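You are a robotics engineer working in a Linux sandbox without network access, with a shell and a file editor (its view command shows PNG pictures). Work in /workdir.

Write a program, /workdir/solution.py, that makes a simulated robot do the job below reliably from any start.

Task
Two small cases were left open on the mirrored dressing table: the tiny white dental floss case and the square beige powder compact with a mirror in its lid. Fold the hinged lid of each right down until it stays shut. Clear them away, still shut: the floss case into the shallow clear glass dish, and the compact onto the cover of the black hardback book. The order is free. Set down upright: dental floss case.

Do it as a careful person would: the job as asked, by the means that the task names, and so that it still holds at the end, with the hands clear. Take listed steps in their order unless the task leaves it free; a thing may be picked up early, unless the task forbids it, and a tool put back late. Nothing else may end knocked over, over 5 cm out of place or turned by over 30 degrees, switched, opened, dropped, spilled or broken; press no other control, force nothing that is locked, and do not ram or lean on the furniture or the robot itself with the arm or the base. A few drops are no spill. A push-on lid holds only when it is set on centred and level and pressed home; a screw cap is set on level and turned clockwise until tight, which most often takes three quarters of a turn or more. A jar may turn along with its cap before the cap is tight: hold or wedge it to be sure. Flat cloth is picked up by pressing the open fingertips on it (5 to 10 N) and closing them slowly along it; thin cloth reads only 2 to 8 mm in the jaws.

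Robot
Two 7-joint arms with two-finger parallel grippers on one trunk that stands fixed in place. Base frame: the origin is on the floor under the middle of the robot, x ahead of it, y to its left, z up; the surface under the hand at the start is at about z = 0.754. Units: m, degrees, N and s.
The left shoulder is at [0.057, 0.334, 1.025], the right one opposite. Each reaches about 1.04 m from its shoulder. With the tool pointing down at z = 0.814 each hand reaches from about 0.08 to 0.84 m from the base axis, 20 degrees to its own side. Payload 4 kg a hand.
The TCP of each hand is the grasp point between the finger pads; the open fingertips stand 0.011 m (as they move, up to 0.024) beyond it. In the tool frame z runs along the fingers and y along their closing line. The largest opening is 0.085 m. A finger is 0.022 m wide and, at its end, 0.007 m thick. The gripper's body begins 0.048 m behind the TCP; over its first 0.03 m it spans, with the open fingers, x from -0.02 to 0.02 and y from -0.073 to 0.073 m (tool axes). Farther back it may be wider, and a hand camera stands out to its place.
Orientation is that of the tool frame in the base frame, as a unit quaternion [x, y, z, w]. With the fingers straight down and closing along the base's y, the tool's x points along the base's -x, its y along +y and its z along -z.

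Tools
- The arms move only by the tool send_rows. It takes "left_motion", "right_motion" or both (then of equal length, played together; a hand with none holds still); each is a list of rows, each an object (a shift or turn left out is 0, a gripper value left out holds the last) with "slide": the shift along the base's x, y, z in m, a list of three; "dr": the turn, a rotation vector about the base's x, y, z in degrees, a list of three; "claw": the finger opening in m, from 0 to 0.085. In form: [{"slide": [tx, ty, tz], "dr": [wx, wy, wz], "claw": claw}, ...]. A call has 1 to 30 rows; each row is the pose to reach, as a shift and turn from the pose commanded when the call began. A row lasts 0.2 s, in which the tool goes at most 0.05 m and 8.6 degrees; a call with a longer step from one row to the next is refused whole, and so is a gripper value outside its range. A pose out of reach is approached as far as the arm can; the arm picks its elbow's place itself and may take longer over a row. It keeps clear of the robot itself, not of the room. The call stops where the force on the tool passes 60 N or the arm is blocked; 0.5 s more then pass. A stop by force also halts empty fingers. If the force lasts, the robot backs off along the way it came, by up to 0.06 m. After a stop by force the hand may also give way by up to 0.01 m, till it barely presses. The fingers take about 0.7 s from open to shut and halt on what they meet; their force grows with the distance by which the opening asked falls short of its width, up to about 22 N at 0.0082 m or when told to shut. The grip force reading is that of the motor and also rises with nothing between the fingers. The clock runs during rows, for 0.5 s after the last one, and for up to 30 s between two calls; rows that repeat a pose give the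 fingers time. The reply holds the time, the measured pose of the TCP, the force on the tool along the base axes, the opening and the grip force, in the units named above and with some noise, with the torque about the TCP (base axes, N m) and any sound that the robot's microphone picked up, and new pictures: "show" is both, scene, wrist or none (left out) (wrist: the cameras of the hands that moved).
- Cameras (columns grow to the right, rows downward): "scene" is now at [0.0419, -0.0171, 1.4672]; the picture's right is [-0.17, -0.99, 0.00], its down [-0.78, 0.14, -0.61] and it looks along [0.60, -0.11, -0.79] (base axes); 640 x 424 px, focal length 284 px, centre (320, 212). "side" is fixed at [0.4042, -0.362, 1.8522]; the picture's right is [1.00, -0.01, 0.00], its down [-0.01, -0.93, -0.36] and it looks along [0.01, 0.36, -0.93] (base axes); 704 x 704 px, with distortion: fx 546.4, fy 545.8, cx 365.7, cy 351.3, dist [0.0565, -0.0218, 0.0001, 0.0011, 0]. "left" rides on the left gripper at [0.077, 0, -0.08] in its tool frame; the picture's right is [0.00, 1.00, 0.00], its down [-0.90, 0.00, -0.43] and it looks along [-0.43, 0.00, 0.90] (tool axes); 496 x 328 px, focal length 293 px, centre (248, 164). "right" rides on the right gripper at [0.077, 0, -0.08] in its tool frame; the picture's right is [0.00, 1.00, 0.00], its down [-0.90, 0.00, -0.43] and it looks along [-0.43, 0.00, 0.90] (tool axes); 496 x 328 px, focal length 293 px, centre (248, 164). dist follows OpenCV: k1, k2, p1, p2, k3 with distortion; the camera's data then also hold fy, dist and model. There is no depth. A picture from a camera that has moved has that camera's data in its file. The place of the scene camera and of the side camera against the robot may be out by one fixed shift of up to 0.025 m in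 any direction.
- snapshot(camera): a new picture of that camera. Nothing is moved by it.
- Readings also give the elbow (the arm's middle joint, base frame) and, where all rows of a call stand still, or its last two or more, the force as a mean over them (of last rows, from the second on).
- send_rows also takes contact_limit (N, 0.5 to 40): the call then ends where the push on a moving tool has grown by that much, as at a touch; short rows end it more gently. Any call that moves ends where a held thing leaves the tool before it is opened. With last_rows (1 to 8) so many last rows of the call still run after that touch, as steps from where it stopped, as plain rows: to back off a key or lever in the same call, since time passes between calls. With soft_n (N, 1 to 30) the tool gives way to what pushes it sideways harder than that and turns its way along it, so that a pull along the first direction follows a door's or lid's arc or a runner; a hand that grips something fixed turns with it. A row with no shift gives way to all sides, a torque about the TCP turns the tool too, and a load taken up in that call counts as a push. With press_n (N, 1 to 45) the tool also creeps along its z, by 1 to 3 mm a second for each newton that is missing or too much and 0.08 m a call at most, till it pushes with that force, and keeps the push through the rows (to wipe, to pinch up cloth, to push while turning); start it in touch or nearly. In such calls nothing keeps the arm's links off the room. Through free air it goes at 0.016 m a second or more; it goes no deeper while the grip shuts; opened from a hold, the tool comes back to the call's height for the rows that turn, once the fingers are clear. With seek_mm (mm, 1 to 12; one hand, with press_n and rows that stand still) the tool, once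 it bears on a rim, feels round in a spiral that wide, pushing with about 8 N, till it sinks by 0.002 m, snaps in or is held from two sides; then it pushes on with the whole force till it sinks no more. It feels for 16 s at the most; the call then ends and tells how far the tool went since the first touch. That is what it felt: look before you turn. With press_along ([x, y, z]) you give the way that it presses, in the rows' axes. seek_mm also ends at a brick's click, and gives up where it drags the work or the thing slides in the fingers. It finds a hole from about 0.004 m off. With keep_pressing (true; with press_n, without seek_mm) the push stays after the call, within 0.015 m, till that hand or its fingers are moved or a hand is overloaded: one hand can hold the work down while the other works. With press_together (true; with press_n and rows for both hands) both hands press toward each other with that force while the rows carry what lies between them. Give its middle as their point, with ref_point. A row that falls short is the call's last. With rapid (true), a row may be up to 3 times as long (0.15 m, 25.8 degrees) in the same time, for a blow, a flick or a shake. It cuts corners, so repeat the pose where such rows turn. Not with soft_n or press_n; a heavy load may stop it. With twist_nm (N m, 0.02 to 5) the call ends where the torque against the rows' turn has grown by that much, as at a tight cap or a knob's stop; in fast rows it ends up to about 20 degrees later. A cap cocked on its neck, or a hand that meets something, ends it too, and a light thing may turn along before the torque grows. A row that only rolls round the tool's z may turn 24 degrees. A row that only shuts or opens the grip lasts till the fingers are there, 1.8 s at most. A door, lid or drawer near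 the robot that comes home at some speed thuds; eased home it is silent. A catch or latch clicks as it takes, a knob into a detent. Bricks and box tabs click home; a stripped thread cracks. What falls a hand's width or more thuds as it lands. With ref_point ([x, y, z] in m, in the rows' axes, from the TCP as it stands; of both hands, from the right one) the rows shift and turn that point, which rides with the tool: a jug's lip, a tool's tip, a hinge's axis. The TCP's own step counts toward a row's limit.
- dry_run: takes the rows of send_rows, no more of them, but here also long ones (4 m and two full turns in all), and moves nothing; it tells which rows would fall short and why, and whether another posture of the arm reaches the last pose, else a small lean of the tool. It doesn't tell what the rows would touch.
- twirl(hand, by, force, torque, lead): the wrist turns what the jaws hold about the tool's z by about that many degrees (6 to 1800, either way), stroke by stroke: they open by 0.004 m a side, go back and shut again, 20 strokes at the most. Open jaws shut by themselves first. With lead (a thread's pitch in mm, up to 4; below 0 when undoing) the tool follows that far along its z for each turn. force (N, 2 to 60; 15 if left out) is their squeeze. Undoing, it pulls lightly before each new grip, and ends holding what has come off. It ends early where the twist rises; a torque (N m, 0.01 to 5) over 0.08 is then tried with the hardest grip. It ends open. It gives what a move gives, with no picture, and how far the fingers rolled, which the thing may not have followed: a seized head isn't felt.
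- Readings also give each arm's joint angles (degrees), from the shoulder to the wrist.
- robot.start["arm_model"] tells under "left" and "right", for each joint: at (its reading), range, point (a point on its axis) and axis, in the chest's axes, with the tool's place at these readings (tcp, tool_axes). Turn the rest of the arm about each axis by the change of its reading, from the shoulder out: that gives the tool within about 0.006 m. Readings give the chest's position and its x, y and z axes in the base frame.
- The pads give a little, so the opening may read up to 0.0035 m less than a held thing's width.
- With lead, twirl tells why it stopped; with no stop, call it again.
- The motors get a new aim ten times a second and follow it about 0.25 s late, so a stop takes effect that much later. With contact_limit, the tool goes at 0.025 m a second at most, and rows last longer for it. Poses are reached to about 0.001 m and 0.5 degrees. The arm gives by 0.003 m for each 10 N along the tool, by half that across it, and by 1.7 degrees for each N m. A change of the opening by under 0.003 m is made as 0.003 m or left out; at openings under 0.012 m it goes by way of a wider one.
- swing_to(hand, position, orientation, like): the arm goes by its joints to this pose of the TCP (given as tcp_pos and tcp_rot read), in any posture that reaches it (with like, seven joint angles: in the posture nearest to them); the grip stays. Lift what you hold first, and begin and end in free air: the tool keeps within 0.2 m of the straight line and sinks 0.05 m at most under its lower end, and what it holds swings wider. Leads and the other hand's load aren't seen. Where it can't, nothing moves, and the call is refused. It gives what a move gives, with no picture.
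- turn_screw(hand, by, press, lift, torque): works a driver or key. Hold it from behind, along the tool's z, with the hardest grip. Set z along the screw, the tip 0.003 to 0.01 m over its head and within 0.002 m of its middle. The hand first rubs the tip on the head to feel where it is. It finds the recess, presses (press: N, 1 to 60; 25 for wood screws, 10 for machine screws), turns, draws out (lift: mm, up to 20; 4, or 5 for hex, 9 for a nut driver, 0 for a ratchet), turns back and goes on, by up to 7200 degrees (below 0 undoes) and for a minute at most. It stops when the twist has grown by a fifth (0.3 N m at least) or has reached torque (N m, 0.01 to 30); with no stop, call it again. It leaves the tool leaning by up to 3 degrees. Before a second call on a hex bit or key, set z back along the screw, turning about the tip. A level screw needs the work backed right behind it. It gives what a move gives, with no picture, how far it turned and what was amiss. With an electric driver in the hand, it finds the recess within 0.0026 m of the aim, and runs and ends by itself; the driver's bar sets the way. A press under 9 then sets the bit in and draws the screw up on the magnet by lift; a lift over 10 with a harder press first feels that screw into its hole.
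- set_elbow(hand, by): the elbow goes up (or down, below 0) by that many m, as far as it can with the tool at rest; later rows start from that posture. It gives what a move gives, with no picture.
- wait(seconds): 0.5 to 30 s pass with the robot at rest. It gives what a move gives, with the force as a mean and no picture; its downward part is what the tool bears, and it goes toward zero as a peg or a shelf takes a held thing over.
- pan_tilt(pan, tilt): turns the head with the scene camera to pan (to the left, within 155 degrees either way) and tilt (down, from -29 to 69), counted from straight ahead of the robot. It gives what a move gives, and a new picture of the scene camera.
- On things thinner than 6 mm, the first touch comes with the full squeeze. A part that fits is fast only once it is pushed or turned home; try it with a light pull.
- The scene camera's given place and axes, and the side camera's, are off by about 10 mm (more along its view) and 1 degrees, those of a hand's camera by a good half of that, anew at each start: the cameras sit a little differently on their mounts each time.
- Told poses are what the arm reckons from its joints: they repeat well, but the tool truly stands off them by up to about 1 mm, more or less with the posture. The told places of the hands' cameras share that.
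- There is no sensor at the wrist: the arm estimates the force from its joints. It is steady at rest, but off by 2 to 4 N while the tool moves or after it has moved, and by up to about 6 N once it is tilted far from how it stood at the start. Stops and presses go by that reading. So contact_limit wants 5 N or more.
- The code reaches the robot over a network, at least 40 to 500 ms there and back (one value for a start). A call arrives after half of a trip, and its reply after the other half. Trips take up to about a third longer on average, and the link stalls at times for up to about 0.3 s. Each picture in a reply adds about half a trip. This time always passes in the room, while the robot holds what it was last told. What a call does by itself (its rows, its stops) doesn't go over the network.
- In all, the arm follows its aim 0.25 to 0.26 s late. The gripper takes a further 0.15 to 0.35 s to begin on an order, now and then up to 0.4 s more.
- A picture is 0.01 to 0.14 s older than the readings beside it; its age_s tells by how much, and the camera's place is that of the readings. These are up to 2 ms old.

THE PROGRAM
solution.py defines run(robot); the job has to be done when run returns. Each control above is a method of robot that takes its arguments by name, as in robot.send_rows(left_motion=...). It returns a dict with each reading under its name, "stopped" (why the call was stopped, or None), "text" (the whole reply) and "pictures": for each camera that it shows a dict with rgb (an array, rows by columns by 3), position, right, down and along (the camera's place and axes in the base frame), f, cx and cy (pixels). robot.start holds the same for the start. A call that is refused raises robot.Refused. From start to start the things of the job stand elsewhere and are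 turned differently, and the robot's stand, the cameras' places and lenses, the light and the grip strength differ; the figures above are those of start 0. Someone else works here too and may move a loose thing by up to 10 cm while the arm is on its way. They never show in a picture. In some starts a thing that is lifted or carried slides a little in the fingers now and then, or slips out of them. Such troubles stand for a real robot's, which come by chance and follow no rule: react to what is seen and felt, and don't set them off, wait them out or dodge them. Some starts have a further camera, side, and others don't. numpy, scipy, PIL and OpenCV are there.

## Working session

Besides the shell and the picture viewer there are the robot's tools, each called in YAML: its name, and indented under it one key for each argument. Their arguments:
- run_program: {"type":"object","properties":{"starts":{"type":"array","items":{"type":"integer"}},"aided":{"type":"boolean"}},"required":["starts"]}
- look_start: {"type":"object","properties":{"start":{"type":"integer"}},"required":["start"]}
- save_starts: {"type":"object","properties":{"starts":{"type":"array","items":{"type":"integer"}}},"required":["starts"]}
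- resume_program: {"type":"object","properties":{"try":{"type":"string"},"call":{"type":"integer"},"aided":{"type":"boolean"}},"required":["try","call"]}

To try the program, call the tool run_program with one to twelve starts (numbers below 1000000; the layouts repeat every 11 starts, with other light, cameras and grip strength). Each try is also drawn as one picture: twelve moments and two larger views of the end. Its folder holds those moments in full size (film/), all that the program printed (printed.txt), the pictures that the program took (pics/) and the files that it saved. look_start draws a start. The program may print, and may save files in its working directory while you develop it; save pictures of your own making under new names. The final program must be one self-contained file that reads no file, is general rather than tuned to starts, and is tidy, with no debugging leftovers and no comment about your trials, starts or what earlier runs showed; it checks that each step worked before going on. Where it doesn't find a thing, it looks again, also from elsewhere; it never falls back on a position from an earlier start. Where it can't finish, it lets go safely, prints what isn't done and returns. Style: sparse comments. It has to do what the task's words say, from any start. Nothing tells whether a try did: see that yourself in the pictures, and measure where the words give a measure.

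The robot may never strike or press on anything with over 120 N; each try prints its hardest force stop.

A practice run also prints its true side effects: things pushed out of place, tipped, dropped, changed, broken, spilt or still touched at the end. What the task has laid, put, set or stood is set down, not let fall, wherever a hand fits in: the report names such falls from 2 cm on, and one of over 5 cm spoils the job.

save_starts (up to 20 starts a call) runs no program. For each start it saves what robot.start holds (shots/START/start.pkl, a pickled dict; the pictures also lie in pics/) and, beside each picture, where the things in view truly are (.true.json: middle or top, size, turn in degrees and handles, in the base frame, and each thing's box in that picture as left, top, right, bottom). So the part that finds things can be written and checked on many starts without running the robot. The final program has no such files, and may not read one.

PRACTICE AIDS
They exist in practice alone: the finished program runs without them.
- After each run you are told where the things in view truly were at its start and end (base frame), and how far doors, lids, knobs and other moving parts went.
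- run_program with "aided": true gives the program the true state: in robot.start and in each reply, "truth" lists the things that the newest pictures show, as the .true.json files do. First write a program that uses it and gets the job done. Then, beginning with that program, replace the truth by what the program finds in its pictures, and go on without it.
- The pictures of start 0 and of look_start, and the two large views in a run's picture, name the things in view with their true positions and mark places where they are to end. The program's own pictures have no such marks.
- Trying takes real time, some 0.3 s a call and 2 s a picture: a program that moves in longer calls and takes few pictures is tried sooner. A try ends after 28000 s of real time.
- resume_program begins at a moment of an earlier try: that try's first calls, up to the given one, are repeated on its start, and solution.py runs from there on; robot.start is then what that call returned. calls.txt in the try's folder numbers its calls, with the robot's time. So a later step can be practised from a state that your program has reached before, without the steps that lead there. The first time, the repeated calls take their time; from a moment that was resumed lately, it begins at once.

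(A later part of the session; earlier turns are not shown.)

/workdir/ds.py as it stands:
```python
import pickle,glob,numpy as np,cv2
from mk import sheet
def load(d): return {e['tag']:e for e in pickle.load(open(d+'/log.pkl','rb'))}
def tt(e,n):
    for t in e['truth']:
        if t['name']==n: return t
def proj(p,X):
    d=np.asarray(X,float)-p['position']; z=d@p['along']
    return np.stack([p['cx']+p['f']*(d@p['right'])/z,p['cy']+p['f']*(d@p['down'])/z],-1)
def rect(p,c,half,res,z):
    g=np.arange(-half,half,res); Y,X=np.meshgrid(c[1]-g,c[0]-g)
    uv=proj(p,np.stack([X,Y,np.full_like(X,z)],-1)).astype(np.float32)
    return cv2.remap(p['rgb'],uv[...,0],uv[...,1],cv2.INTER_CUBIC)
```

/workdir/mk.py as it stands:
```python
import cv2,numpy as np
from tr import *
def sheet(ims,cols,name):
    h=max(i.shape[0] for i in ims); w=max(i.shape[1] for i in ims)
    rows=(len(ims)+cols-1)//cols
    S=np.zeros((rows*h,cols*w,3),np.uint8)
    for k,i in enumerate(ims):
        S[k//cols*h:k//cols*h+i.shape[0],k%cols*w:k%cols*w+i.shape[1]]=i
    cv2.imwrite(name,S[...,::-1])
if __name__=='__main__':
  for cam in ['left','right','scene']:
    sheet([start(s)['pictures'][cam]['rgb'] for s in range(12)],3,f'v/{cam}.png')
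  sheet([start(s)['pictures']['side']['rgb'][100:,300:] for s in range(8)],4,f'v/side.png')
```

View /workdir/v/a.png

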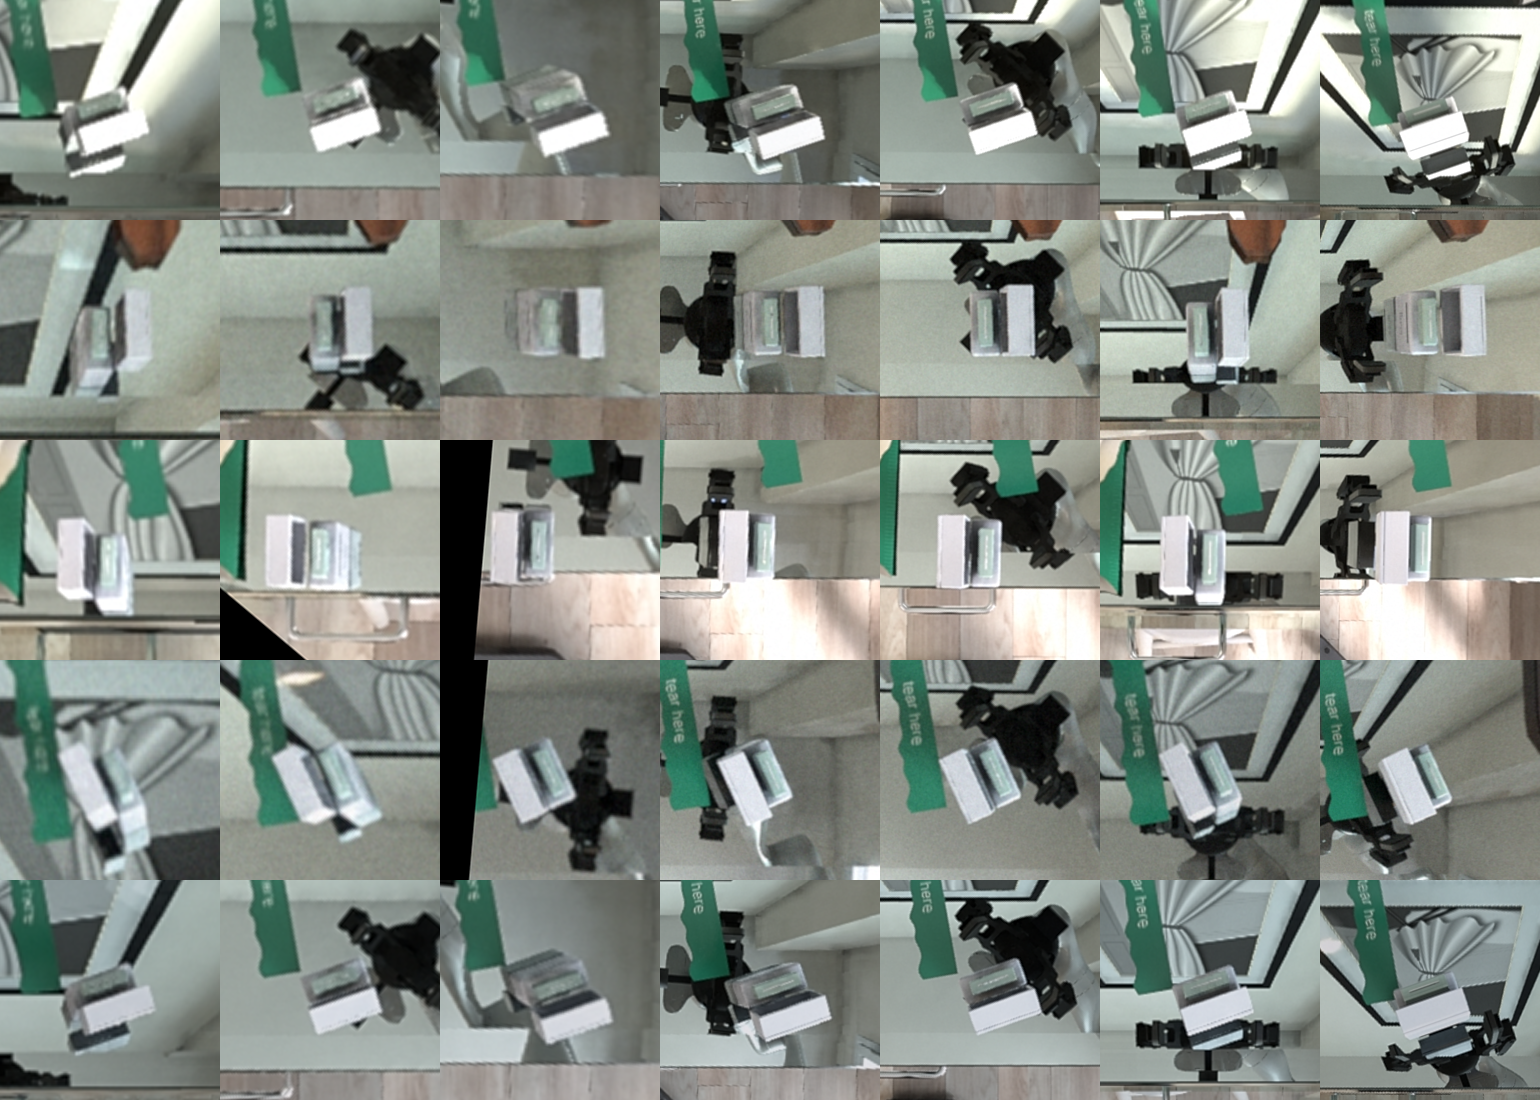

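View /workdir/v/b.png

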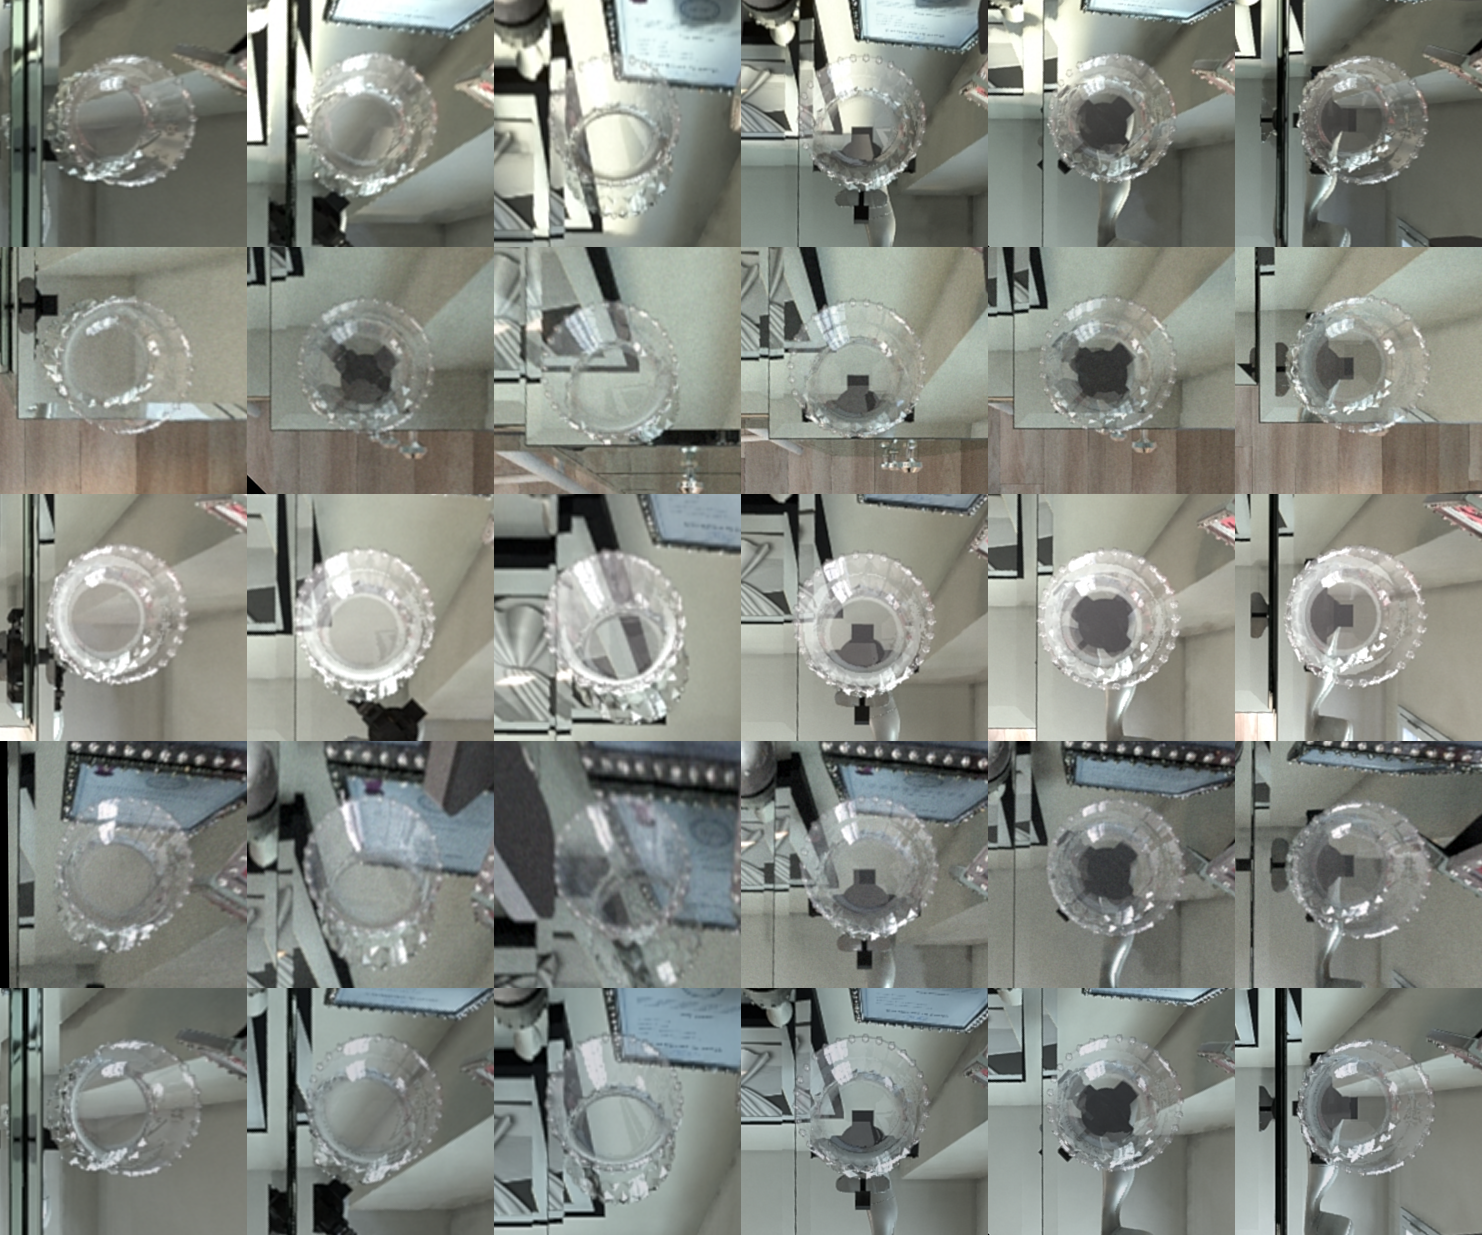

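run_program:
  starts: [15,16,17,18,19,9,21,23]
  aided: true

```text
start 15: the program ran to its end; ended at 53 s after 27 calls; force stops 0; side effects: none; picture: runs/009_start15/film.png
truly, at the start (base frame, m): floss case lid middle [0.451, -0.22, 0.781], turned to 100.7 degrees (shut 0.0, open 115.0); powder compact lid middle [0.502, 0.339, 0.845], turned to 100.0 degrees (shut 0.0, open 125.0); dental floss case middle [0.468, -0.224, 0.767], turned 76.0 degrees; crystal dish middle [0.524, -0.379, 0.816], turned 40.0 degrees; powder compact middle [0.467, 0.364, 0.805], turned 144.0 degrees; black hardback book middle [0.737, 0.389, 0.878], turned 180.0 degrees; bottle cap middle [0.586, 0.33, 0.932], turned -150.0 degrees; splash mask bottle middle [0.586, 0.33, 0.867], turned -150.0 degrees; torn-off sachet strip middle [0.557, -0.064, 0.754], its own corners [[0.604, -0.044, 0.754], [0.499, -0.062, 0.754], [0.497, -0.085, 0.754], [0.62, -0.063, 0.754]], 100% lying open; jar lid middle [0.616, 0.368, 0.829], turned -90.0 degrees; jar lid middle [0.599, 0.16, 0.774], turned -90.0 degrees; used backing paper middle [0.544, 0.051, 0.763], its own corners [[0.481, 0.093, 0.764], [0.495, 0.095, 0.764], [0.533, -0.001, 0.765], [0.518, -0.003, 0.761]], 58% lying open; torn mask sachet middle [0.52, 0.055, 0.758], its own corners [[0.59, -0.01, 0.757], [0.594, 0.115, 0.757], [0.453, 0.119, 0.76], [0.447, -0.005, 0.759]], 100% lying open; gold beaded ring middle [0.69, 0.162, 0.837], turned 180.0 degrees; flower stopper middle [0.691, 0.066, 0.851], turned -128.0 degrees; small glass jar middle [0.616, 0.368, 0.816], turned -90.0 degrees
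truly, at the end (base frame, m): floss case lid middle [0.451, -0.22, 0.781], turned to 100.7 degrees (shut 0.0, open 115.0); powder compact lid middle [0.502, 0.339, 0.845], turned to 100.0 degrees (shut 0.0, open 125.0); dental floss case middle [0.468, -0.224, 0.767], turned 76.0 degrees; crystal dish middle [0.524, -0.379, 0.816], turned 40.0 degrees; powder compact middle [0.467, 0.364, 0.805], turned 144.0 degrees; black hardback book middle [0.737, 0.389, 0.878], turned 180.0 degrees; bottle cap middle [0.586, 0.33, 0.932], turned -150.0 degrees; small picture frame middle [0.633, -0.523, 0.856], turned -121.0 degrees; book cover middle [0.738, 0.389, 0.886], turned to -0.0 degrees (shut 0.0, open 175.0); splash mask bottle middle [0.586, 0.33, 0.867], turned -150.0 degrees; certificate frame middle [0.749, -0.447, 0.903], turned -96.0 degrees; green hardback book middle [0.736, 0.403, 0.852], turned -180.0 degrees; jar lid middle [0.616, 0.368, 0.829], turned -90.0 degrees; gold bead bracelet middle [0.709, 0.223, 0.839], turned -140.0 degrees; purple stone middle [0.742, 0.167, 0.888], turned -156.0 degrees; beige paperback book middle [0.737, 0.404, 0.825], turned 179.0 degrees
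truly, parts that move: floss case lid turns from 0 (shut) to 115 (open) degrees: 100.7 at the start, 100.7 to 100.7 on the way, 100.7 at the end; powder compact lid turns from 0 (shut) to 125 (open) degrees: 100 at the start, 100 to 100 on the way, 100 at the end; book cover turns from 0 (shut) to 175 (open) degrees: -0 at the start, -0 to -0 on the way, -0 at the end; dressing table top right drawer slides from 0 (shut) to 273 (open) mm: 0 at the start, 0 to 0 on the way, 0 at the end; dressing table wide drawer slides from 0 (shut) to 257 (open) mm: 0 at the start, 0 to 0 on the way, 0 at the end

start 16: the program ran to its end; ended at 53 s after 27 calls; force stops 0; side effects: none; picture: runs/009_start16/film.png
truly, at the start (base frame, m): floss case lid middle [0.51, -0.162, 0.781], turned to 100.7 degrees (shut 0.0, open 115.0); powder compact lid middle [0.568, 0.306, 0.845], turned to 100.0 degrees (shut 0.0, open 125.0); dental floss case middle [0.507, -0.145, 0.767], turned -168.0 degrees; crystal dish middle [0.524, -0.432, 0.816], turned -52.0 degrees; powder compact middle [0.53, 0.325, 0.805], turned 153.0 degrees; black hardback book middle [0.787, 0.389, 0.878], turned 180.0 degrees; bottle cap middle [0.636, 0.33, 0.932], turned -150.0 degrees; torn-off sachet strip middle [0.607, -0.064, 0.754], its own corners [[0.654, -0.044, 0.754], [0.549, -0.062, 0.754], [0.547, -0.085, 0.754], [0.67, -0.063, 0.754]], 100% lying open; torn mask sachet middle [0.57, 0.055, 0.758], its own corners [[0.64, -0.01, 0.757], [0.644, 0.115, 0.757], [0.503, 0.119, 0.76], [0.497, -0.005, 0.759]], 100% lying open; used backing paper middle [0.594, 0.051, 0.763], its own corners [[0.531, 0.093, 0.764], [0.545, 0.095, 0.764], [0.583, -0.001, 0.765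], [0.568, -0.003, 0.761]], 58% lying open; splash mask bottle middle [0.636, 0.33, 0.867], turned -150.0 degrees; flower stopper middle [0.741, 0.066, 0.851], turned -128.0 degrees; wooden incense holder middle [0.712, -0.197, 0.763], turned -177.0 degrees; jar lid middle [0.666, 0.368, 0.829], turned -90.0 degrees; small glass jar middle [0.666, 0.368, 0.816], turned -90.0 degrees; jar lid middle [0.649, 0.16, 0.774], turned -90.0 degrees
truly, at the end (base frame, m): floss case lid middle [0.51, -0.162, 0.781], turned to 100.7 degrees (shut 0.0, open 115.0); powder compact lid middle [0.568, 0.306, 0.845], turned to 100.0 degrees (shut 0.0, open 125.0); dental floss case middle [0.507, -0.145, 0.767], turned -168.0 degrees; crystal dish middle [0.524, -0.432, 0.816], turned -52.0 degrees; powder compact middle [0.53, 0.325, 0.805], turned 153.0 degrees; black hardback book middle [0.787, 0.389, 0.878], turned 180.0 degrees; bottle cap middle [0.636, 0.33, 0.932], turned -150.0 degrees; small picture frame middle [0.683, -0.523, 0.856], turned -121.0 degrees; book cover middle [0.788, 0.389, 0.886], turned to -0.0 degrees (shut 0.0, open 175.0); splash mask bottle middle [0.636, 0.33, 0.867], turned -150.0 degrees; green hardback book middle [0.786, 0.403, 0.852], turned -180.0 degrees; jar lid middle [0.666, 0.368, 0.829], turned -90.0 degrees; gold bead bracelet middle [0.759, 0.223, 0.839], turned -140.0 degrees; purple stone middle [0.792, 0.167, 0.888], turned -156.0 degrees; beige paperback book middle [0.787, 0.404, 0.825], turned 179.0 degrees; small glass jar middle [0.666, 0.368, 0.816], turned -90.0 degrees
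truly, parts that move: floss case lid turns from 0 (shut) to 115 (open) degrees: 100.7 at the start, 100.7 to 100.7 on the way, 100.7 at the end; powder compact lid turns from 0 (shut) to 125 (open) degrees: 100 at the start, 100 to 100 on the way, 100 at the end; book cover turns from 0 (shut) to 175 (open) degrees: -0 at the start, -0 to -0 on the way, -0 at the end; dressing table wide drawer slides from 0 (shut) to 257 (open) mm: 0 at the start, 0 to 0 on the way, 0 at the end; dressing table top right drawer slides from 0 (shut) to 273 (open) mm: 0 at the start, 0 to 0 on the way, 0 at the end

start 17: the program ran to its end; ended at 66 s after 27 calls; force stops 0; side effects: none; picture: runs/009_start17/film.png
truly, at the start (base frame, m): floss case lid middle [0.528, -0.087, 0.781], turned to 100.7 degrees (shut 0.0, open 115.0); powder compact lid middle [0.518, 0.378, 0.845], turned to 100.0 degrees (shut 0.0, open 125.0); dental floss case middle [0.527, -0.104, 0.767], turned -4.0 degrees; crystal dish middle [0.498, -0.436, 0.816], turned -178.0 degrees; powder compact middle [0.49, 0.346, 0.805], turned -131.0 degrees; black hardback book middle [0.737, 0.389, 0.878], turned 180.0 degrees; bottle cap middle [0.586, 0.33, 0.932], turned -150.0 degrees; splash mask bottle middle [0.586, 0.33, 0.867], turned -150.0 degrees; jar lid middle [0.616, 0.368, 0.829], turned -90.0 degrees; small glass jar middle [0.616, 0.368, 0.816], turned -90.0 degrees; book cover middle [0.738, 0.389, 0.886], turned to -0.0 degrees (shut 0.0, open 175.0); green hardback book middle [0.736, 0.403, 0.852], turned -180.0 degrees; jar lid middle [0.565, 0.59, 0.839], turned -90.0 degrees; beige paperback book middle [0.737, 0.404, 0.825], turned 179.0 degrees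; clay mask jar middle [0.565, 0.59, 0.821], turned -90.0 degrees; gold bead bracelet middle [0.709, 0.223, 0.839], turned -140.0 degrees
truly, at the end (base frame, m): floss case lid middle [0.528, -0.087, 0.781], turned to 100.7 degrees (shut 0.0, open 115.0); powder compact lid middle [0.518, 0.378, 0.845], turned to 100.0 degrees (shut 0.0, open 125.0); dental floss case middle [0.527, -0.104, 0.767], turned -4.0 degrees; crystal dish middle [0.498, -0.436, 0.816], turned -178.0 degrees; powder compact middle [0.49, 0.346, 0.805], turned -131.0 degrees; black hardback book middle [0.737, 0.389, 0.878], turned 180.0 degrees; bottle cap middle [0.586, 0.33, 0.932], turned -150.0 degrees; small picture frame middle [0.633, -0.523, 0.856], turned -121.0 degrees; book cover middle [0.738, 0.389, 0.886], turned to -0.0 degrees (shut 0.0, open 175.0); splash mask bottle middle [0.586, 0.33, 0.867], turned -150.0 degrees; green hardback book middle [0.736, 0.403, 0.852], turned -180.0 degrees; certificate frame middle [0.749, -0.447, 0.903], turned -96.0 degrees; jar lid middle [0.616, 0.368, 0.829], turned -90.0 degrees; gold bead bracelet middle [0.709, 0.223, 0.839], turned -140.0 degrees; purple stone middle [0.742, 0.167, 0.888], turned -156.0 degrees; beige paperback book middle [0.737, 0.404, 0.825], turned 179.0 degrees
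truly, parts that move: floss case lid turns from 0 (shut) to 115 (open) degrees: 100.7 at the start, 100.7 to 100.7 on the way, 100.7 at the end; powder compact lid turns from 0 (shut) to 125 (open) degrees: 100 at the start, 100 to 100 on the way, 100 at the end; book cover turns from 0 (shut) to 175 (open) degrees: -0 at the start, -0 to -0 on the way, -0 at the end; dressing table wide drawer slides from 0 (shut) to 257 (open) mm: 0 at the start, 0 to 0 on the way, 0 at the end; dressing table top right drawer slides from 0 (shut) to 273 (open) mm: 0 at the start, 0 to 0 on the way, 0 at the end

start 18: the program ran to its end; ended at 59 s after 27 calls; force stops 0; side effects: none; picture: runs/009_start18/film.png
truly, at the start (base frame, m): floss case lid middle [0.504, -0.165, 0.781], turned to 100.7 degrees (shut 0.0, open 115.0); powder compact lid middle [0.579, 0.285, 0.845], turned to 100.0 degrees (shut 0.0, open 125.0); dental floss case middle [0.516, -0.177, 0.767], turned 44.0 degrees; crystal dish middle [0.504, -0.557, 0.816], turned -105.0 degrees; powder compact middle [0.537, 0.293, 0.805], turned 169.0 degrees; black hardback book middle [0.786, 0.339, 0.878], turned 180.0 degrees; bottle cap middle [0.635, 0.28, 0.932], turned -150.0 degrees; torn-off sachet strip middle [0.607, -0.114, 0.754], its own corners [[0.654, -0.094, 0.754], [0.549, -0.112, 0.754], [0.547, -0.135, 0.754], [0.67, -0.113, 0.754]], 100% lying open; splash mask bottle middle [0.635, 0.28, 0.867], turned -150.0 degrees; wooden incense holder middle [0.712, -0.247, 0.763], turned -177.0 degrees; used backing paper middle [0.594, 0.001, 0.763], its own corners [[0.531, 0.043, 0.764], [0.545, 0.045, 0.764], [0.583, -0.051, 0.765], [0.568, -0.053, 0.761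]], 58% lying open; torn mask sachet middle [0.57, 0.005, 0.758], its own corners [[0.64, -0.06, 0.757], [0.644, 0.065, 0.757], [0.503, 0.069, 0.76], [0.497, -0.055, 0.759]], 100% lying open; small porcelain jug middle [0.78, -0.338, 0.795], turned -172.0 degrees; flower stopper middle [0.741, 0.016, 0.851], turned -128.0 degrees; jar lid middle [0.666, 0.318, 0.829], turned -90.0 degrees; lower mask half middle [0.761, -0.129, 0.755], its own corners [[0.725, -0.071, 0.755], [0.714, -0.178, 0.755], [0.789, -0.239, 0.755], [0.812, -0.027, 0.755]], 100% lying open
truly, at the end (base frame, m): floss case lid middle [0.504, -0.165, 0.781], turned to 100.7 degrees (shut 0.0, open 115.0); powder compact lid middle [0.579, 0.285, 0.845], turned to 100.0 degrees (shut 0.0, open 125.0); dental floss case middle [0.516, -0.177, 0.767], turned 44.0 degrees; crystal dish middle [0.504, -0.557, 0.816], turned -105.0 degrees; powder compact middle [0.537, 0.293, 0.805], turned 169.0 degrees; black hardback book middle [0.786, 0.339, 0.878], turned 180.0 degrees; bottle cap middle [0.635, 0.28, 0.932], turned -150.0 degrees; small picture frame middle [0.683, -0.573, 0.856], turned -121.0 degrees; book cover middle [0.788, 0.339, 0.886], turned to -0.0 degrees (shut 0.0, open 175.0); splash mask bottle middle [0.635, 0.28, 0.867], turned -150.0 degrees; green hardback book middle [0.786, 0.353, 0.852], turned -180.0 degrees; jar lid middle [0.666, 0.318, 0.829], turned -90.0 degrees; gold bead bracelet middle [0.759, 0.173, 0.839], turned -140.0 degrees; purple stone middle [0.792, 0.117, 0.888], turned -156.0 degrees; beige paperback book middle [0.787, 0.354, 0.825], turned 179.0 degrees; small glass jar middle [0.666, 0.318, 0.816], turned -90.0 degrees
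truly, parts that move: floss case lid turns from 0 (shut) to 115 (open) degrees: 100.7 at the start, 100.7 to 100.7 on the way, 100.7 at the end; powder compact lid turns from 0 (shut) to 125 (open) degrees: 100 at the start, 100 to 100 on the way, 100 at the end; book cover turns from 0 (shut) to 175 (open) degrees: -0 at the start, -0 to -0 on the way, -0 at the end; dressing table wide drawer slides from 0 (shut) to 257 (open) mm: 0 at the start, 0 to 0 on the way, 0 at the end; dressing table top right drawer slides from 0 (shut) to 273 (open) mm: 0 at the start, 0 to 0 on the way, 0 at the end

start 19: the program ran to its end; ended at 51 s after 27 calls; force stops 0; side effects: none; picture: runs/009_start19/film.png
truly, at the start (base frame, m): floss case lid middle [0.543, -0.13, 0.781], turned to 100.7 degrees (shut 0.0, open 115.0); powder compact lid middle [0.569, 0.299, 0.845], turned to 100.0 degrees (shut 0.0, open 125.0); dental floss case middle [0.542, -0.147, 0.767], turned -3.0 degrees; crystal dish middle [0.501, -0.45, 0.816], turned -91.0 degrees; powder compact middle [0.545, 0.334, 0.805], turned 124.0 degrees; black hardback book middle [0.787, 0.389, 0.878], turned 180.0 degrees; bottle cap middle [0.636, 0.33, 0.932], turned -150.0 degrees; splash mask bottle middle [0.636, 0.33, 0.867], turned -150.0 degrees; torn-off sachet strip middle [0.607, -0.064, 0.754], its own corners [[0.654, -0.044, 0.754], [0.549, -0.062, 0.754], [0.547, -0.085, 0.754], [0.67, -0.063, 0.754]], 100% lying open; torn mask sachet middle [0.57, 0.055, 0.758], its own corners [[0.64, -0.01, 0.757], [0.644, 0.115, 0.757], [0.503, 0.119, 0.76], [0.497, -0.005, 0.759]], 100% lying open; used backing paper middle [0.594, 0.051, 0.763], its own corners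 [[0.531, 0.093, 0.764], [0.545, 0.095, 0.764], [0.583, -0.001, 0.765], [0.568, -0.003, 0.761]], 58% lying open; jar lid middle [0.666, 0.368, 0.829], turned -90.0 degrees; jar lid middle [0.649, 0.16, 0.774], turned -90.0 degrees; wooden incense holder middle [0.712, -0.197, 0.763], turned -177.0 degrees; small glass jar middle [0.666, 0.368, 0.816], turned -90.0 degrees; black jar middle [0.649, 0.16, 0.766], turned -90.0 degrees
truly, at the end (base frame, m): floss case lid middle [0.543, -0.13, 0.781], turned to 100.7 degrees (shut 0.0, open 115.0); powder compact lid middle [0.569, 0.299, 0.845], turned to 100.0 degrees (shut 0.0, open 125.0); dental floss case middle [0.542, -0.147, 0.767], turned -3.0 degrees; crystal dish middle [0.501, -0.45, 0.816], turned -91.0 degrees; powder compact middle [0.545, 0.334, 0.805], turned 124.0 degrees; black hardback book middle [0.787, 0.389, 0.878], turned 180.0 degrees; bottle cap middle [0.636, 0.33, 0.932], turned -150.0 degrees; book cover middle [0.788, 0.389, 0.886], turned to -0.0 degrees (shut 0.0, open 175.0); small picture frame middle [0.683, -0.523, 0.856], turned -121.0 degrees; splash mask bottle middle [0.636, 0.33, 0.867], turned -150.0 degrees; green hardback book middle [0.786, 0.403, 0.852], turned -180.0 degrees; jar lid middle [0.666, 0.368, 0.829], turned -90.0 degrees; gold bead bracelet middle [0.759, 0.223, 0.839], turned -140.0 degrees; purple stone middle [0.792, 0.167, 0.888], turned -156.0 degrees; beige paperback book middle [0.787, 0.404, 0.825], turned 179.0 degrees; small glass jar middle [0.666, 0.368, 0.816], turned -90.0 degrees
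truly, parts that move: floss case lid turns from 0 (shut) to 115 (open) degrees: 100.7 at the start, 100.7 to 100.7 on the way, 100.7 at the end; powder compact lid turns from 0 (shut) to 125 (open) degrees: 100 at the start, 100 to 100 on the way, 100 at the end; book cover turns from 0 (shut) to 175 (open) degrees: -0 at the start, -0 to -0 on the way, -0 at the end; dressing table wide drawer slides from 0 (shut) to 257 (open) mm: 0 at the start, 0 to 0 on the way, 0 at the end; dressing table top right drawer slides from 0 (shut) to 273 (open) mm: 0 at the start, 0 to 0 on the way, 0 at the end

start 9: the program ran to its end; ended at 57 s after 27 calls; force stops 0; side effects: none; picture: runs/009_start9/film.png
truly, at the start (base frame, m): floss case lid middle [0.477, -0.286, 0.781], turned to 100.7 degrees (shut 0.0, open 115.0); powder compact lid middle [0.48, 0.22, 0.845], turned to 100.0 degrees (shut 0.0, open 125.0); dental floss case middle [0.494, -0.285, 0.767], turned 94.0 degrees; crystal dish middle [0.496, -0.521, 0.816], turned 1.0 degrees; powder compact middle [0.465, 0.26, 0.805], turned 111.0 degrees; black hardback book middle [0.736, 0.339, 0.878], turned 180.0 degrees; bottle cap middle [0.585, 0.28, 0.932], turned -150.0 degrees; splash mask bottle middle [0.585, 0.28, 0.867], turned -150.0 degrees; jar lid middle [0.616, 0.318, 0.829], turned -90.0 degrees; small glass jar middle [0.616, 0.318, 0.816], turned -90.0 degrees; gold bead bracelet middle [0.709, 0.173, 0.839], turned -140.0 degrees; gold beaded ring middle [0.69, 0.112, 0.837], turned 180.0 degrees; purple stone middle [0.742, 0.117, 0.888], turned -156.0 degrees; jar lid middle [0.599, 0.11, 0.774], turned -90.0 degrees; book cover middle [0.738, 0.339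, 0.886], turned to -0.0 degrees (shut 0.0, open 175.0); jewelry box top drawer middle [0.734, 0.15, 0.837], slid to 0.0 (shut 0.0, open 0.095)
truly, at the end (base frame, m): floss case lid middle [0.477, -0.286, 0.781], turned to 100.7 degrees (shut 0.0, open 115.0); powder compact lid middle [0.48, 0.22, 0.845], turned to 100.0 degrees (shut 0.0, open 125.0); dental floss case middle [0.494, -0.285, 0.767], turned 94.0 degrees; crystal dish middle [0.496, -0.521, 0.816], turned 1.0 degrees; powder compact middle [0.465, 0.26, 0.805], turned 111.0 degrees; black hardback book middle [0.736, 0.339, 0.878], turned 180.0 degrees; bottle cap middle [0.585, 0.28, 0.932], turned -150.0 degrees; small picture frame middle [0.633, -0.573, 0.856], turned -121.0 degrees; book cover middle [0.738, 0.339, 0.886], turned to -0.0 degrees (shut 0.0, open 175.0); splash mask bottle middle [0.585, 0.28, 0.867], turned -150.0 degrees; green hardback book middle [0.736, 0.353, 0.852], turned -180.0 degrees; jar lid middle [0.616, 0.318, 0.829], turned -90.0 degrees; certificate frame middle [0.749, -0.497, 0.903], turned -96.0 degrees; gold bead bracelet middle [0.709, 0.173, 0.839], turned -140.0 degrees; purple stone middle [0.742, 0.117, 0.888], turned -156.0 degrees; beige paperback book middle [0.737, 0.354, 0.825], turned 179.0 degrees
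truly, parts that move: floss case lid turns from 0 (shut) to 115 (open) degrees: 100.7 at the start, 100.7 to 100.7 on the way, 100.7 at the end; powder compact lid turns from 0 (shut) to 125 (open) degrees: 100 at the start, 100 to 100 on the way, 100 at the end; book cover turns from 0 (shut) to 175 (open) degrees: -0 at the start, -0 to -0 on the way, -0 at the end; jewelry box top drawer slides from 0 (shut) to 95 (open) mm: 0 at the start, 0 to 0 on the way, 0 at the end; dressing table top right drawer slides from 0 (shut) to 273 (open) mm: 0 at the start, 0 to 0 on the way, 0 at the end; dressing table wide drawer slides from 0 (shut) to 257 (open) mm: 0 at the start, 0 to 0 on the way, 0 at the end

start 21: the program ran to its end; ended at 66 s after 27 calls; force stops 0; side effects: none; picture: runs/009_start21/film.png
truly, at the start (base frame, m): floss case lid middle [0.521, -0.164, 0.781], turned to 100.7 degrees (shut 0.0, open 115.0); powder compact lid middle [0.504, 0.394, 0.845], turned to 100.0 degrees (shut 0.0, open 125.0); dental floss case middle [0.504, -0.167, 0.767], turned -80.0 degrees; crystal dish middle [0.489, -0.455, 0.816], turned 28.0 degrees; powder compact middle [0.473, 0.365, 0.805], turned -137.0 degrees; black hardback book middle [0.736, 0.339, 0.878], turned 180.0 degrees; bottle cap middle [0.585, 0.28, 0.932], turned -150.0 degrees; splash mask bottle middle [0.585, 0.28, 0.867], turned -150.0 degrees; jar lid middle [0.616, 0.318, 0.829], turned -90.0 degrees; small glass jar middle [0.616, 0.318, 0.816], turned -90.0 degrees; jar lid middle [0.565, 0.54, 0.839], turned -90.0 degrees; book cover middle [0.738, 0.339, 0.886], turned to -0.0 degrees (shut 0.0, open 175.0); clay mask jar middle [0.565, 0.54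, 0.821], turned -90.0 degrees; green hardback book middle [0.736, 0.353, 0.852], turned -180.0 degrees; beige paperback book middle [0.737, 0.354, 0.825], turned 179.0 degrees; bamboo stirrer middle [0.441, 0.56, 0.803], turned 3.0 degrees
truly, at the end (base frame, m): floss case lid middle [0.521, -0.164, 0.781], turned to 100.7 degrees (shut 0.0, open 115.0); powder compact lid middle [0.504, 0.394, 0.845], turned to 100.0 degrees (shut 0.0, open 125.0); dental floss case middle [0.504, -0.167, 0.767], turned -80.0 degrees; crystal dish middle [0.489, -0.455, 0.816], turned 28.0 degrees; powder compact middle [0.473, 0.365, 0.805], turned -137.0 degrees; black hardback book middle [0.736, 0.339, 0.878], turned 180.0 degrees; bottle cap middle [0.585, 0.28, 0.932], turned -150.0 degrees; small picture frame middle [0.633, -0.573, 0.856], turned -121.0 degrees; book cover middle [0.738, 0.339, 0.886], turned to -0.0 degrees (shut 0.0, open 175.0); splash mask bottle middle [0.585, 0.28, 0.867], turned -150.0 degrees; green hardback book middle [0.736, 0.353, 0.852], turned -180.0 degrees; jar lid middle [0.616, 0.318, 0.829], turned -90.0 degrees; gold bead bracelet middle [0.709, 0.173, 0.839], turned -140.0 degrees; purple stone middle [0.742, 0.117, 0.888], turned -156.0 degrees; certificate frame middle [0.749, -0.497, 0.903], turned -96.0 degrees; beige paperback book middle [0.737, 0.354, 0.825], turned 179.0 degrees
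truly, parts that move: floss case lid turns from 0 (shut) to 115 (open) degrees: 100.7 at the start, 100.7 to 100.7 on the way, 100.7 at the end; powder compact lid turns from 0 (shut) to 125 (open) degrees: 100 at the start, 100 to 100 on the way, 100 at the end; book cover turns from 0 (shut) to 175 (open) degrees: -0 at the start, -0 to -0 on the way, -0 at the end; dressing table wide drawer slides from 0 (shut) to 257 (open) mm: 0 at the start, 0 to 0 on the way, 0 at the end; dressing table top right drawer slides from 0 (shut) to 273 (open) mm: 0 at the start, 0 to 0 on the way, 0 at the end

start 23: the program ran to its end; ended at 51 s after 27 calls; force stops 0; side effects: none; picture: runs/009_start23/film.png
truly, at the start (base frame, m): floss case lid middle [0.534, -0.187, 0.781], turned to 100.7 degrees (shut 0.0, open 115.0); powder compact lid middle [0.593, 0.368, 0.845], turned to 100.0 degrees (shut 0.0, open 125.0); dental floss case middle [0.534, -0.17, 0.767], turned -178.0 degrees; crystal dish middle [0.509, -0.394, 0.816], turned 160.0 degrees; powder compact middle [0.55, 0.37, 0.805], turned 177.0 degrees; black hardback book middle [0.787, 0.389, 0.878], turned 180.0 degrees; bottle cap middle [0.636, 0.33, 0.932], turned -150.0 degrees; splash mask bottle middle [0.636, 0.33, 0.867], turned -150.0 degrees; jar lid middle [0.666, 0.368, 0.829], turned -90.0 degrees; small glass jar middle [0.666, 0.368, 0.816], turned -90.0 degrees; jar lid middle [0.649, 0.16, 0.774], turned -90.0 degrees; black jar middle [0.649, 0.16, 0.766], turned -90.0 degrees; gold bead bracelet middle [0.759, 0.223, 0.839], turned -140.0 degrees; gold beaded ring middle [0.74, 0.162, 0.837], turned 180.0 degrees; book cover middle [0.788, 0.389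, 0.886], turned to -0.0 degrees (shut 0.0, open 175.0); jar lid middle [0.615, 0.59, 0.839], turned -90.0 degrees
truly, at the end (base frame, m): floss case lid middle [0.534, -0.187, 0.781], turned to 100.7 degrees (shut 0.0, open 115.0); powder compact lid middle [0.593, 0.368, 0.845], turned to 100.0 degrees (shut 0.0, open 125.0); dental floss case middle [0.534, -0.17, 0.767], turned -178.0 degrees; crystal dish middle [0.509, -0.394, 0.816], turned 160.0 degrees; powder compact middle [0.55, 0.37, 0.805], turned 177.0 degrees; black hardback book middle [0.787, 0.389, 0.878], turned 180.0 degrees; bottle cap middle [0.636, 0.33, 0.932], turned -150.0 degrees; book cover middle [0.788, 0.389, 0.886], turned to -0.0 degrees (shut 0.0, open 175.0); small picture frame middle [0.683, -0.523, 0.856], turned -121.0 degrees; splash mask bottle middle [0.636, 0.33, 0.867], turned -150.0 degrees; green hardback book middle [0.786, 0.403, 0.852], turned -180.0 degrees; jar lid middle [0.666, 0.368, 0.829], turned -90.0 degrees; gold bead bracelet middle [0.759, 0.223, 0.839], turned -140.0 degrees; purple stone middle [0.792, 0.167, 0.888], turned -156.0 degrees; beige paperback book middle [0.787, 0.404, 0.825], turned 179.0 degrees; small glass jar middle [0.666, 0.368, 0.816], turned -90.0 degrees
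truly, parts that move: floss case lid turns from 0 (shut) to 115 (open) degrees: 100.7 at the start, 100.7 to 100.7 on the way, 100.7 at the end; powder compact lid turns from 0 (shut) to 125 (open) degrees: 100 at the start, 100 to 100 on the way, 100 at the end; book cover turns from 0 (shut) to 175 (open) degrees: -0 at the start, -0 to -0 on the way, -0 at the end; dressing table wide drawer slides from 0 (shut) to 257 (open) mm: 0 at the start, 0 to 0 on the way, 0 at the end; dressing table top right drawer slides from 0 (shut) to 273 (open) mm: 0 at the start, 0 to 0 on the way, 0 at the end
```

```bash
cd /workdir; cat > vis.py <<'E'
import cv2
import numpy as np
from scipy.optimize import least_squares, minimize
from scipy.spatial.transform import Rotation as Rot

UP = np.array([0.0, 0.0, 1.0])


class View:
    """A hand camera's picture; `mount` is that camera's shared shift and turn error."""

    def __init__(self, pic, mount):
        self.rgb = np.ascontiguousarray(pic["rgb"])
        self.told_at = np.array(pic["position"], float)
        self.told_axes = np.array([pic["right"], pic["down"], pic["along"]], float).T
        self.f = np.array([pic["f"], pic.get("fy", pic["f"])], float)
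        self.c = np.array([pic["cx"], pic["cy"]], float) - 0.5
        if "dist" in pic:
            k = np.array([[self.f[0], 0, self.c[0]], [0, self.f[1], self.c[1]], [0, 0, 1]])
            self.rgb = cv2.undistort(self.rgb, k, np.array(pic["dist"], float))
        self.mount = mount
        self.cache = {}

    def pose(self, mount=None):
        m = self.mount if mount is None else mount
        return self.told_at + self.told_axes @ m[:3], self.told_axes @ cv2.Rodrigues(m[3:])[0]

    def project(self, points):
        at, axes = self.pose()
        q = (points - at) @ axes
        return q[..., :2] / np.maximum(q[..., 2:], 1e-3) * self.f + self.c

    def rays(self, pixels, mount=None):
        d = np.column_stack([(pixels - self.c) / self.f, np.ones(len(pixels))])
        return d / np.linalg.norm(d, axis=1, keepdims=True) @ self.pose(mount)[1].T

    def features(self):
        if "sift" not in self.cache:
            grey = cv2.cvtColor(self.rgb, cv2.COLOR_RGB2GRAY)
            grey = cv2.createCLAHE(2.0, (4, 4)).apply(grey)
            sift = cv2.SIFT_create(1200, contrastThreshold=0.02, enable_precise_upscale=True)
            keys, desc = sift.detectAndCompute(grey, None)
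            self.cache["sift"] = np.array([k.pt for k in keys]), desc
        return self.cache["sift"]


def ray_gaps(pairs, mount):
    """By how many pixels the rays of matched features miss each other."""
    gaps = []
    for a, b, pa, pb in pairs:
        ra, rb = a.rays(pa, mount), b.rays(pb, mount)
        base = b.pose(mount)[0] - a.pose(mount)[0]
        na, nb = np.cross(base, ra), np.cross(base, rb)
        gaps.append(a.f[0] * (na * rb).sum(1) / np.sqrt((na ** 2 + nb ** 2).sum(1)))
    return np.concatenate(gaps)


def calibrate(views):
    """Fits the camera's mounting error to features seen from several turns of the wrist."""
    mount, pairs = views[0].mount, []
    for i, a in enumerate(views):
        for b in views[:i]:
            (ka, da), (kb, db) = a.features(), b.features()
            if min(len(ka), len(kb)) < 10 or np.linalg.norm(a.told_at - b.told_at) < 0.03:
                continue
            found = [(m.queryIdx, m.trainIdx) for m, n in cv2.BFMatcher().knnMatch(da, db, k=2) if m.distance < 0.75 * n.distance]
            if not found:
                continue
            pa, pb = ka[[m[0] for m in found]], kb[[m[1] for m in found]]
            keep = (np.abs(ray_gaps([(a, b, pa, pb)], mount)) < 20) & (np.linalg.norm(pa - pb, axis=1) > 3)
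            if keep.sum() >= 5:
                pairs.append((a, b, pa[keep], pb[keep]))
    if not pairs:
        return 0
    spread = np.array([0.005] * 3 + [0.01] * 3)
    x = mount / spread
    for scale in (4.0, 1.5, 0.7):
        def residuals(x):
            gaps = ray_gaps(pairs, x * spread) / scale
            return np.concatenate([np.sign(gaps) * np.sqrt(np.log1p(gaps ** 2)), x])
        x = least_squares(residuals, x, max_nfev=15).x
    agree = int((np.abs(ray_gaps(pairs, x * spread)) < 1).sum())
    if agree >= 40:
        mount[:] = x * spread
    return agree
E
cat > t_cal.py <<'E'
from ds import *
from vis import *
import time
np.set_printoptions(precision=1,suppress=True,linewidth=200)
RUNS=sorted(glob.glob('runs/00[89]*'))
if __name__=='__main__':
  for d in RUNS:
    D=load(d); print(d)
    for sets in [['S0','S1','S2'],['S0','S1','S2','F0','F1','F2'],['D0','D1','D2','D3','D4','D5'],['L0','L1','L2'],['L0','L1','L2','C0','C1','C2']]:
        m=np.zeros(6); V=[View(D[k]['pic'],m) for k in sets]; t=time.time(); n=calibrate(V)
        print('  ',sets[0],len(sets),n,m[:3]*1000,np.degrees(m[3:])*10,round(time.time()-t,1))
E
python3 t_cal.py
```

```text
runs/008_start0
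   S0 3 33 [0. 0. 0.] [0. 0. 0.] 0.2
   S0 6 354 [ -2.   -3.6 -10.9] [-0.1 -2.6 -4.6] 0.8
   D0 6 391 [ -0.9  -3.7 -13.3] [-0.7 -4.1 -5.1] 0.7
   L0 3 13 [0. 0. 0.] [0. 0. 0.] 0.2
   L0 6 131 [ 8.8 -2.3  4.5] [-4.4  1.4 -2.5] 0.6
runs/008_start1
   S0 3 32 [0. 0. 0.] [0. 0. 0.] 0.2
   S0 6 267 [ 4.1 -3.2  5.3] [-1.  -6.5  0.7] 0.9
   D0 6 266 [-2.9 -1.8 -5.8] [-0.5 -3.5  6.8] 0.8
   L0 3 35 [0. 0. 0.] [0. 0. 0.] 0.2
   L0 6 318 [ 2.1 -3.  -0.1] [-4.9 -5.1 -7.3] 0.9
runs/008_start2
   S0 3 38 [0. 0. 0.] [0. 0. 0.] 0.2
   S0 6 367 [-0.5  2.2  8.4] [-1.6 -3.  -3.7] 0.7
   D0 6 290 [-1.2  2.2  5.9] [-1.3 -2.1 -3.3] 0.8
   L0 3 24 [0. 0. 0.] [0. 0. 0.] 0.2
   L0 6 198 [ 0.5 -1.8 -8.4] [-3.3 -0.6  2.9] 0.8
runs/008_start3
   S0 3 24 [0. 0. 0.] [0. 0. 0.] 0.2
   S0 6 263 [ 2.5 -1.8  2.9] [-3.3 -3.  -3.4] 0.7
   D0 6 337 [ 2.4 -1.1  1.9] [-2.  -2.9 -1.2] 0.8
   L0 3 27 [0. 0. 0.] [0. 0. 0.] 0.2
   L0 6 269 [ 2.6 -0.  -7. ] [-1.5 -0.3  2.7] 0.7
runs/009_start15
   S0 3 27 [0. 0. 0.] [0. 0. 0.] 0.2
   S0 6 259 [-1.4  0.4  2.3] [-1.5  5.4  1.9] 0.7
   D0 6 217 [-0.9  3.9  0.1] [ 1.9  4.1 -1.3] 0.8
   L0 3 44 [ 2.2 -2.1 -0.1] [ 0.8 -3.3 -2.6] 0.2
   L0 6 331 [ 0.5 -3.5  6.2] [-0.6 -1.1 -8.9] 0.7
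runs/009_start16
   S0 3 39 [0. 0. 0.] [0. 0. 0.] 0.2
   S0 6 503 [ 0.6  0.2 11.7] [ 0.7  2.7 -5.4] 0.8
   D0 6 283 [ 0.9  0.7 10.5] [ 0.4  1.9 -2.1] 0.8
   L0 3 20 [0. 0. 0.] [0. 0. 0.] 0.2
   L0 6 273 [-5.8 -0.1 -2.2] [-3.   4.   1.1] 0.5
runs/009_start17
   S0 3 23 [0. 0. 0.] [0. 0. 0.] 0.2
   S0 6 303 [-5.8 -2.   8.8] [ 2.  -4.2 -2.5] 0.6
   D0 6 334 [-4.8 -4.1 11.1] [ 0.9 -5.8 -1.6] 0.8
   L0 3 26 [0. 0. 0.] [0. 0. 0.] 0.2
   L0 6 288 [-1.5  1.6 -1.8] [ 0.9 -3.  -4.4] 0.7
runs/009_start18
   S0 3 64 [ 3.4 -2.8 -6.5] [7.1 1.5 0. ] 0.2
   S0 6 393 [ 2.9 -2.7 -5.4] [ 7.1  1.9 -0.9] 0.7
   D0 6 215 [ 4.3 -1.9 -3.8] [ 6.4 -0.1  0.4] 0.8
   L0 3 34 [0. 0. 0.] [0. 0. 0.] 0.2
   L0 6 409 [ 2.2 -2.2 -6. ] [ 7.  -6.  -2.8] 0.8
runs/009_start19
   S0 3 39 [0. 0. 0.] [0. 0. 0.] 0.2
   S0 6 330 [ 0.2 -1.2  2.1] [0.7 2.8 4.6] 0.8
   D0 6 385 [ 0.7 -1.   3.2] [0.8 1.4 7.7] 0.8
   L0 3 48 [3.4 3.3 0.1] [-4.4 -4.9 -2.5] 0.2
   L0 6 457 [2.9 4.6 4.3] [-3.  -5.2  1.3] 0.7
runs/009_start21
   S0 3 50 [-0.2 -2.3  0.1] [0.3 4.2 3. ] 0.2
   S0 6 441 [ 0.  -2.6  1.5] [0.2 4.2 2.3] 0.6
   D0 6 412 [-0.9 -2.8  0.6] [0.3 5.2 1.8] 0.8
   L0 3 26 [0. 0. 0.] [0. 0. 0.] 0.2
   L0 6 301 [1.4 1.6 9.6] [7.  0.  5.5] 0.7
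runs/009_start23
   S0 3 39 [0. 0. 0.] [0. 0. 0.] 0.2
   S0 6 415 [ 0.6 -3.8  4.2] [-4.8  5.6 -4.7] 0.8
   D0 6 392 [ 0.9 -2.7  3.1] [-4.8  5.1 -2.6] 0.6
   L0 3 48 [2.2 2.6 0.5] [-2.4  3.9  1. ] 0.2
   L0 6 343 [2.1 2.2 2.9] [-1.3  4.   2.5] 0.6
runs/009_start9
   S0 3 54 [-0.3 -0.6 -2.1] [-1.4 -6.9 -1.9] 0.2
   S0 6 232 [-0.1  0.1 -3.4] [-1.1 -6.7 -2.6] 0.6
   D0 6 311 [-0.5  1.2 -4.2] [-0.4 -7.  -2. ] 0.7
   L0 3 18 [0. 0. 0.] [0. 0. 0.] 0.2
   L0 6 161 [-0.4 -1.4 -3.3] [ 3.3  2.3 -2.3] 0.8
```

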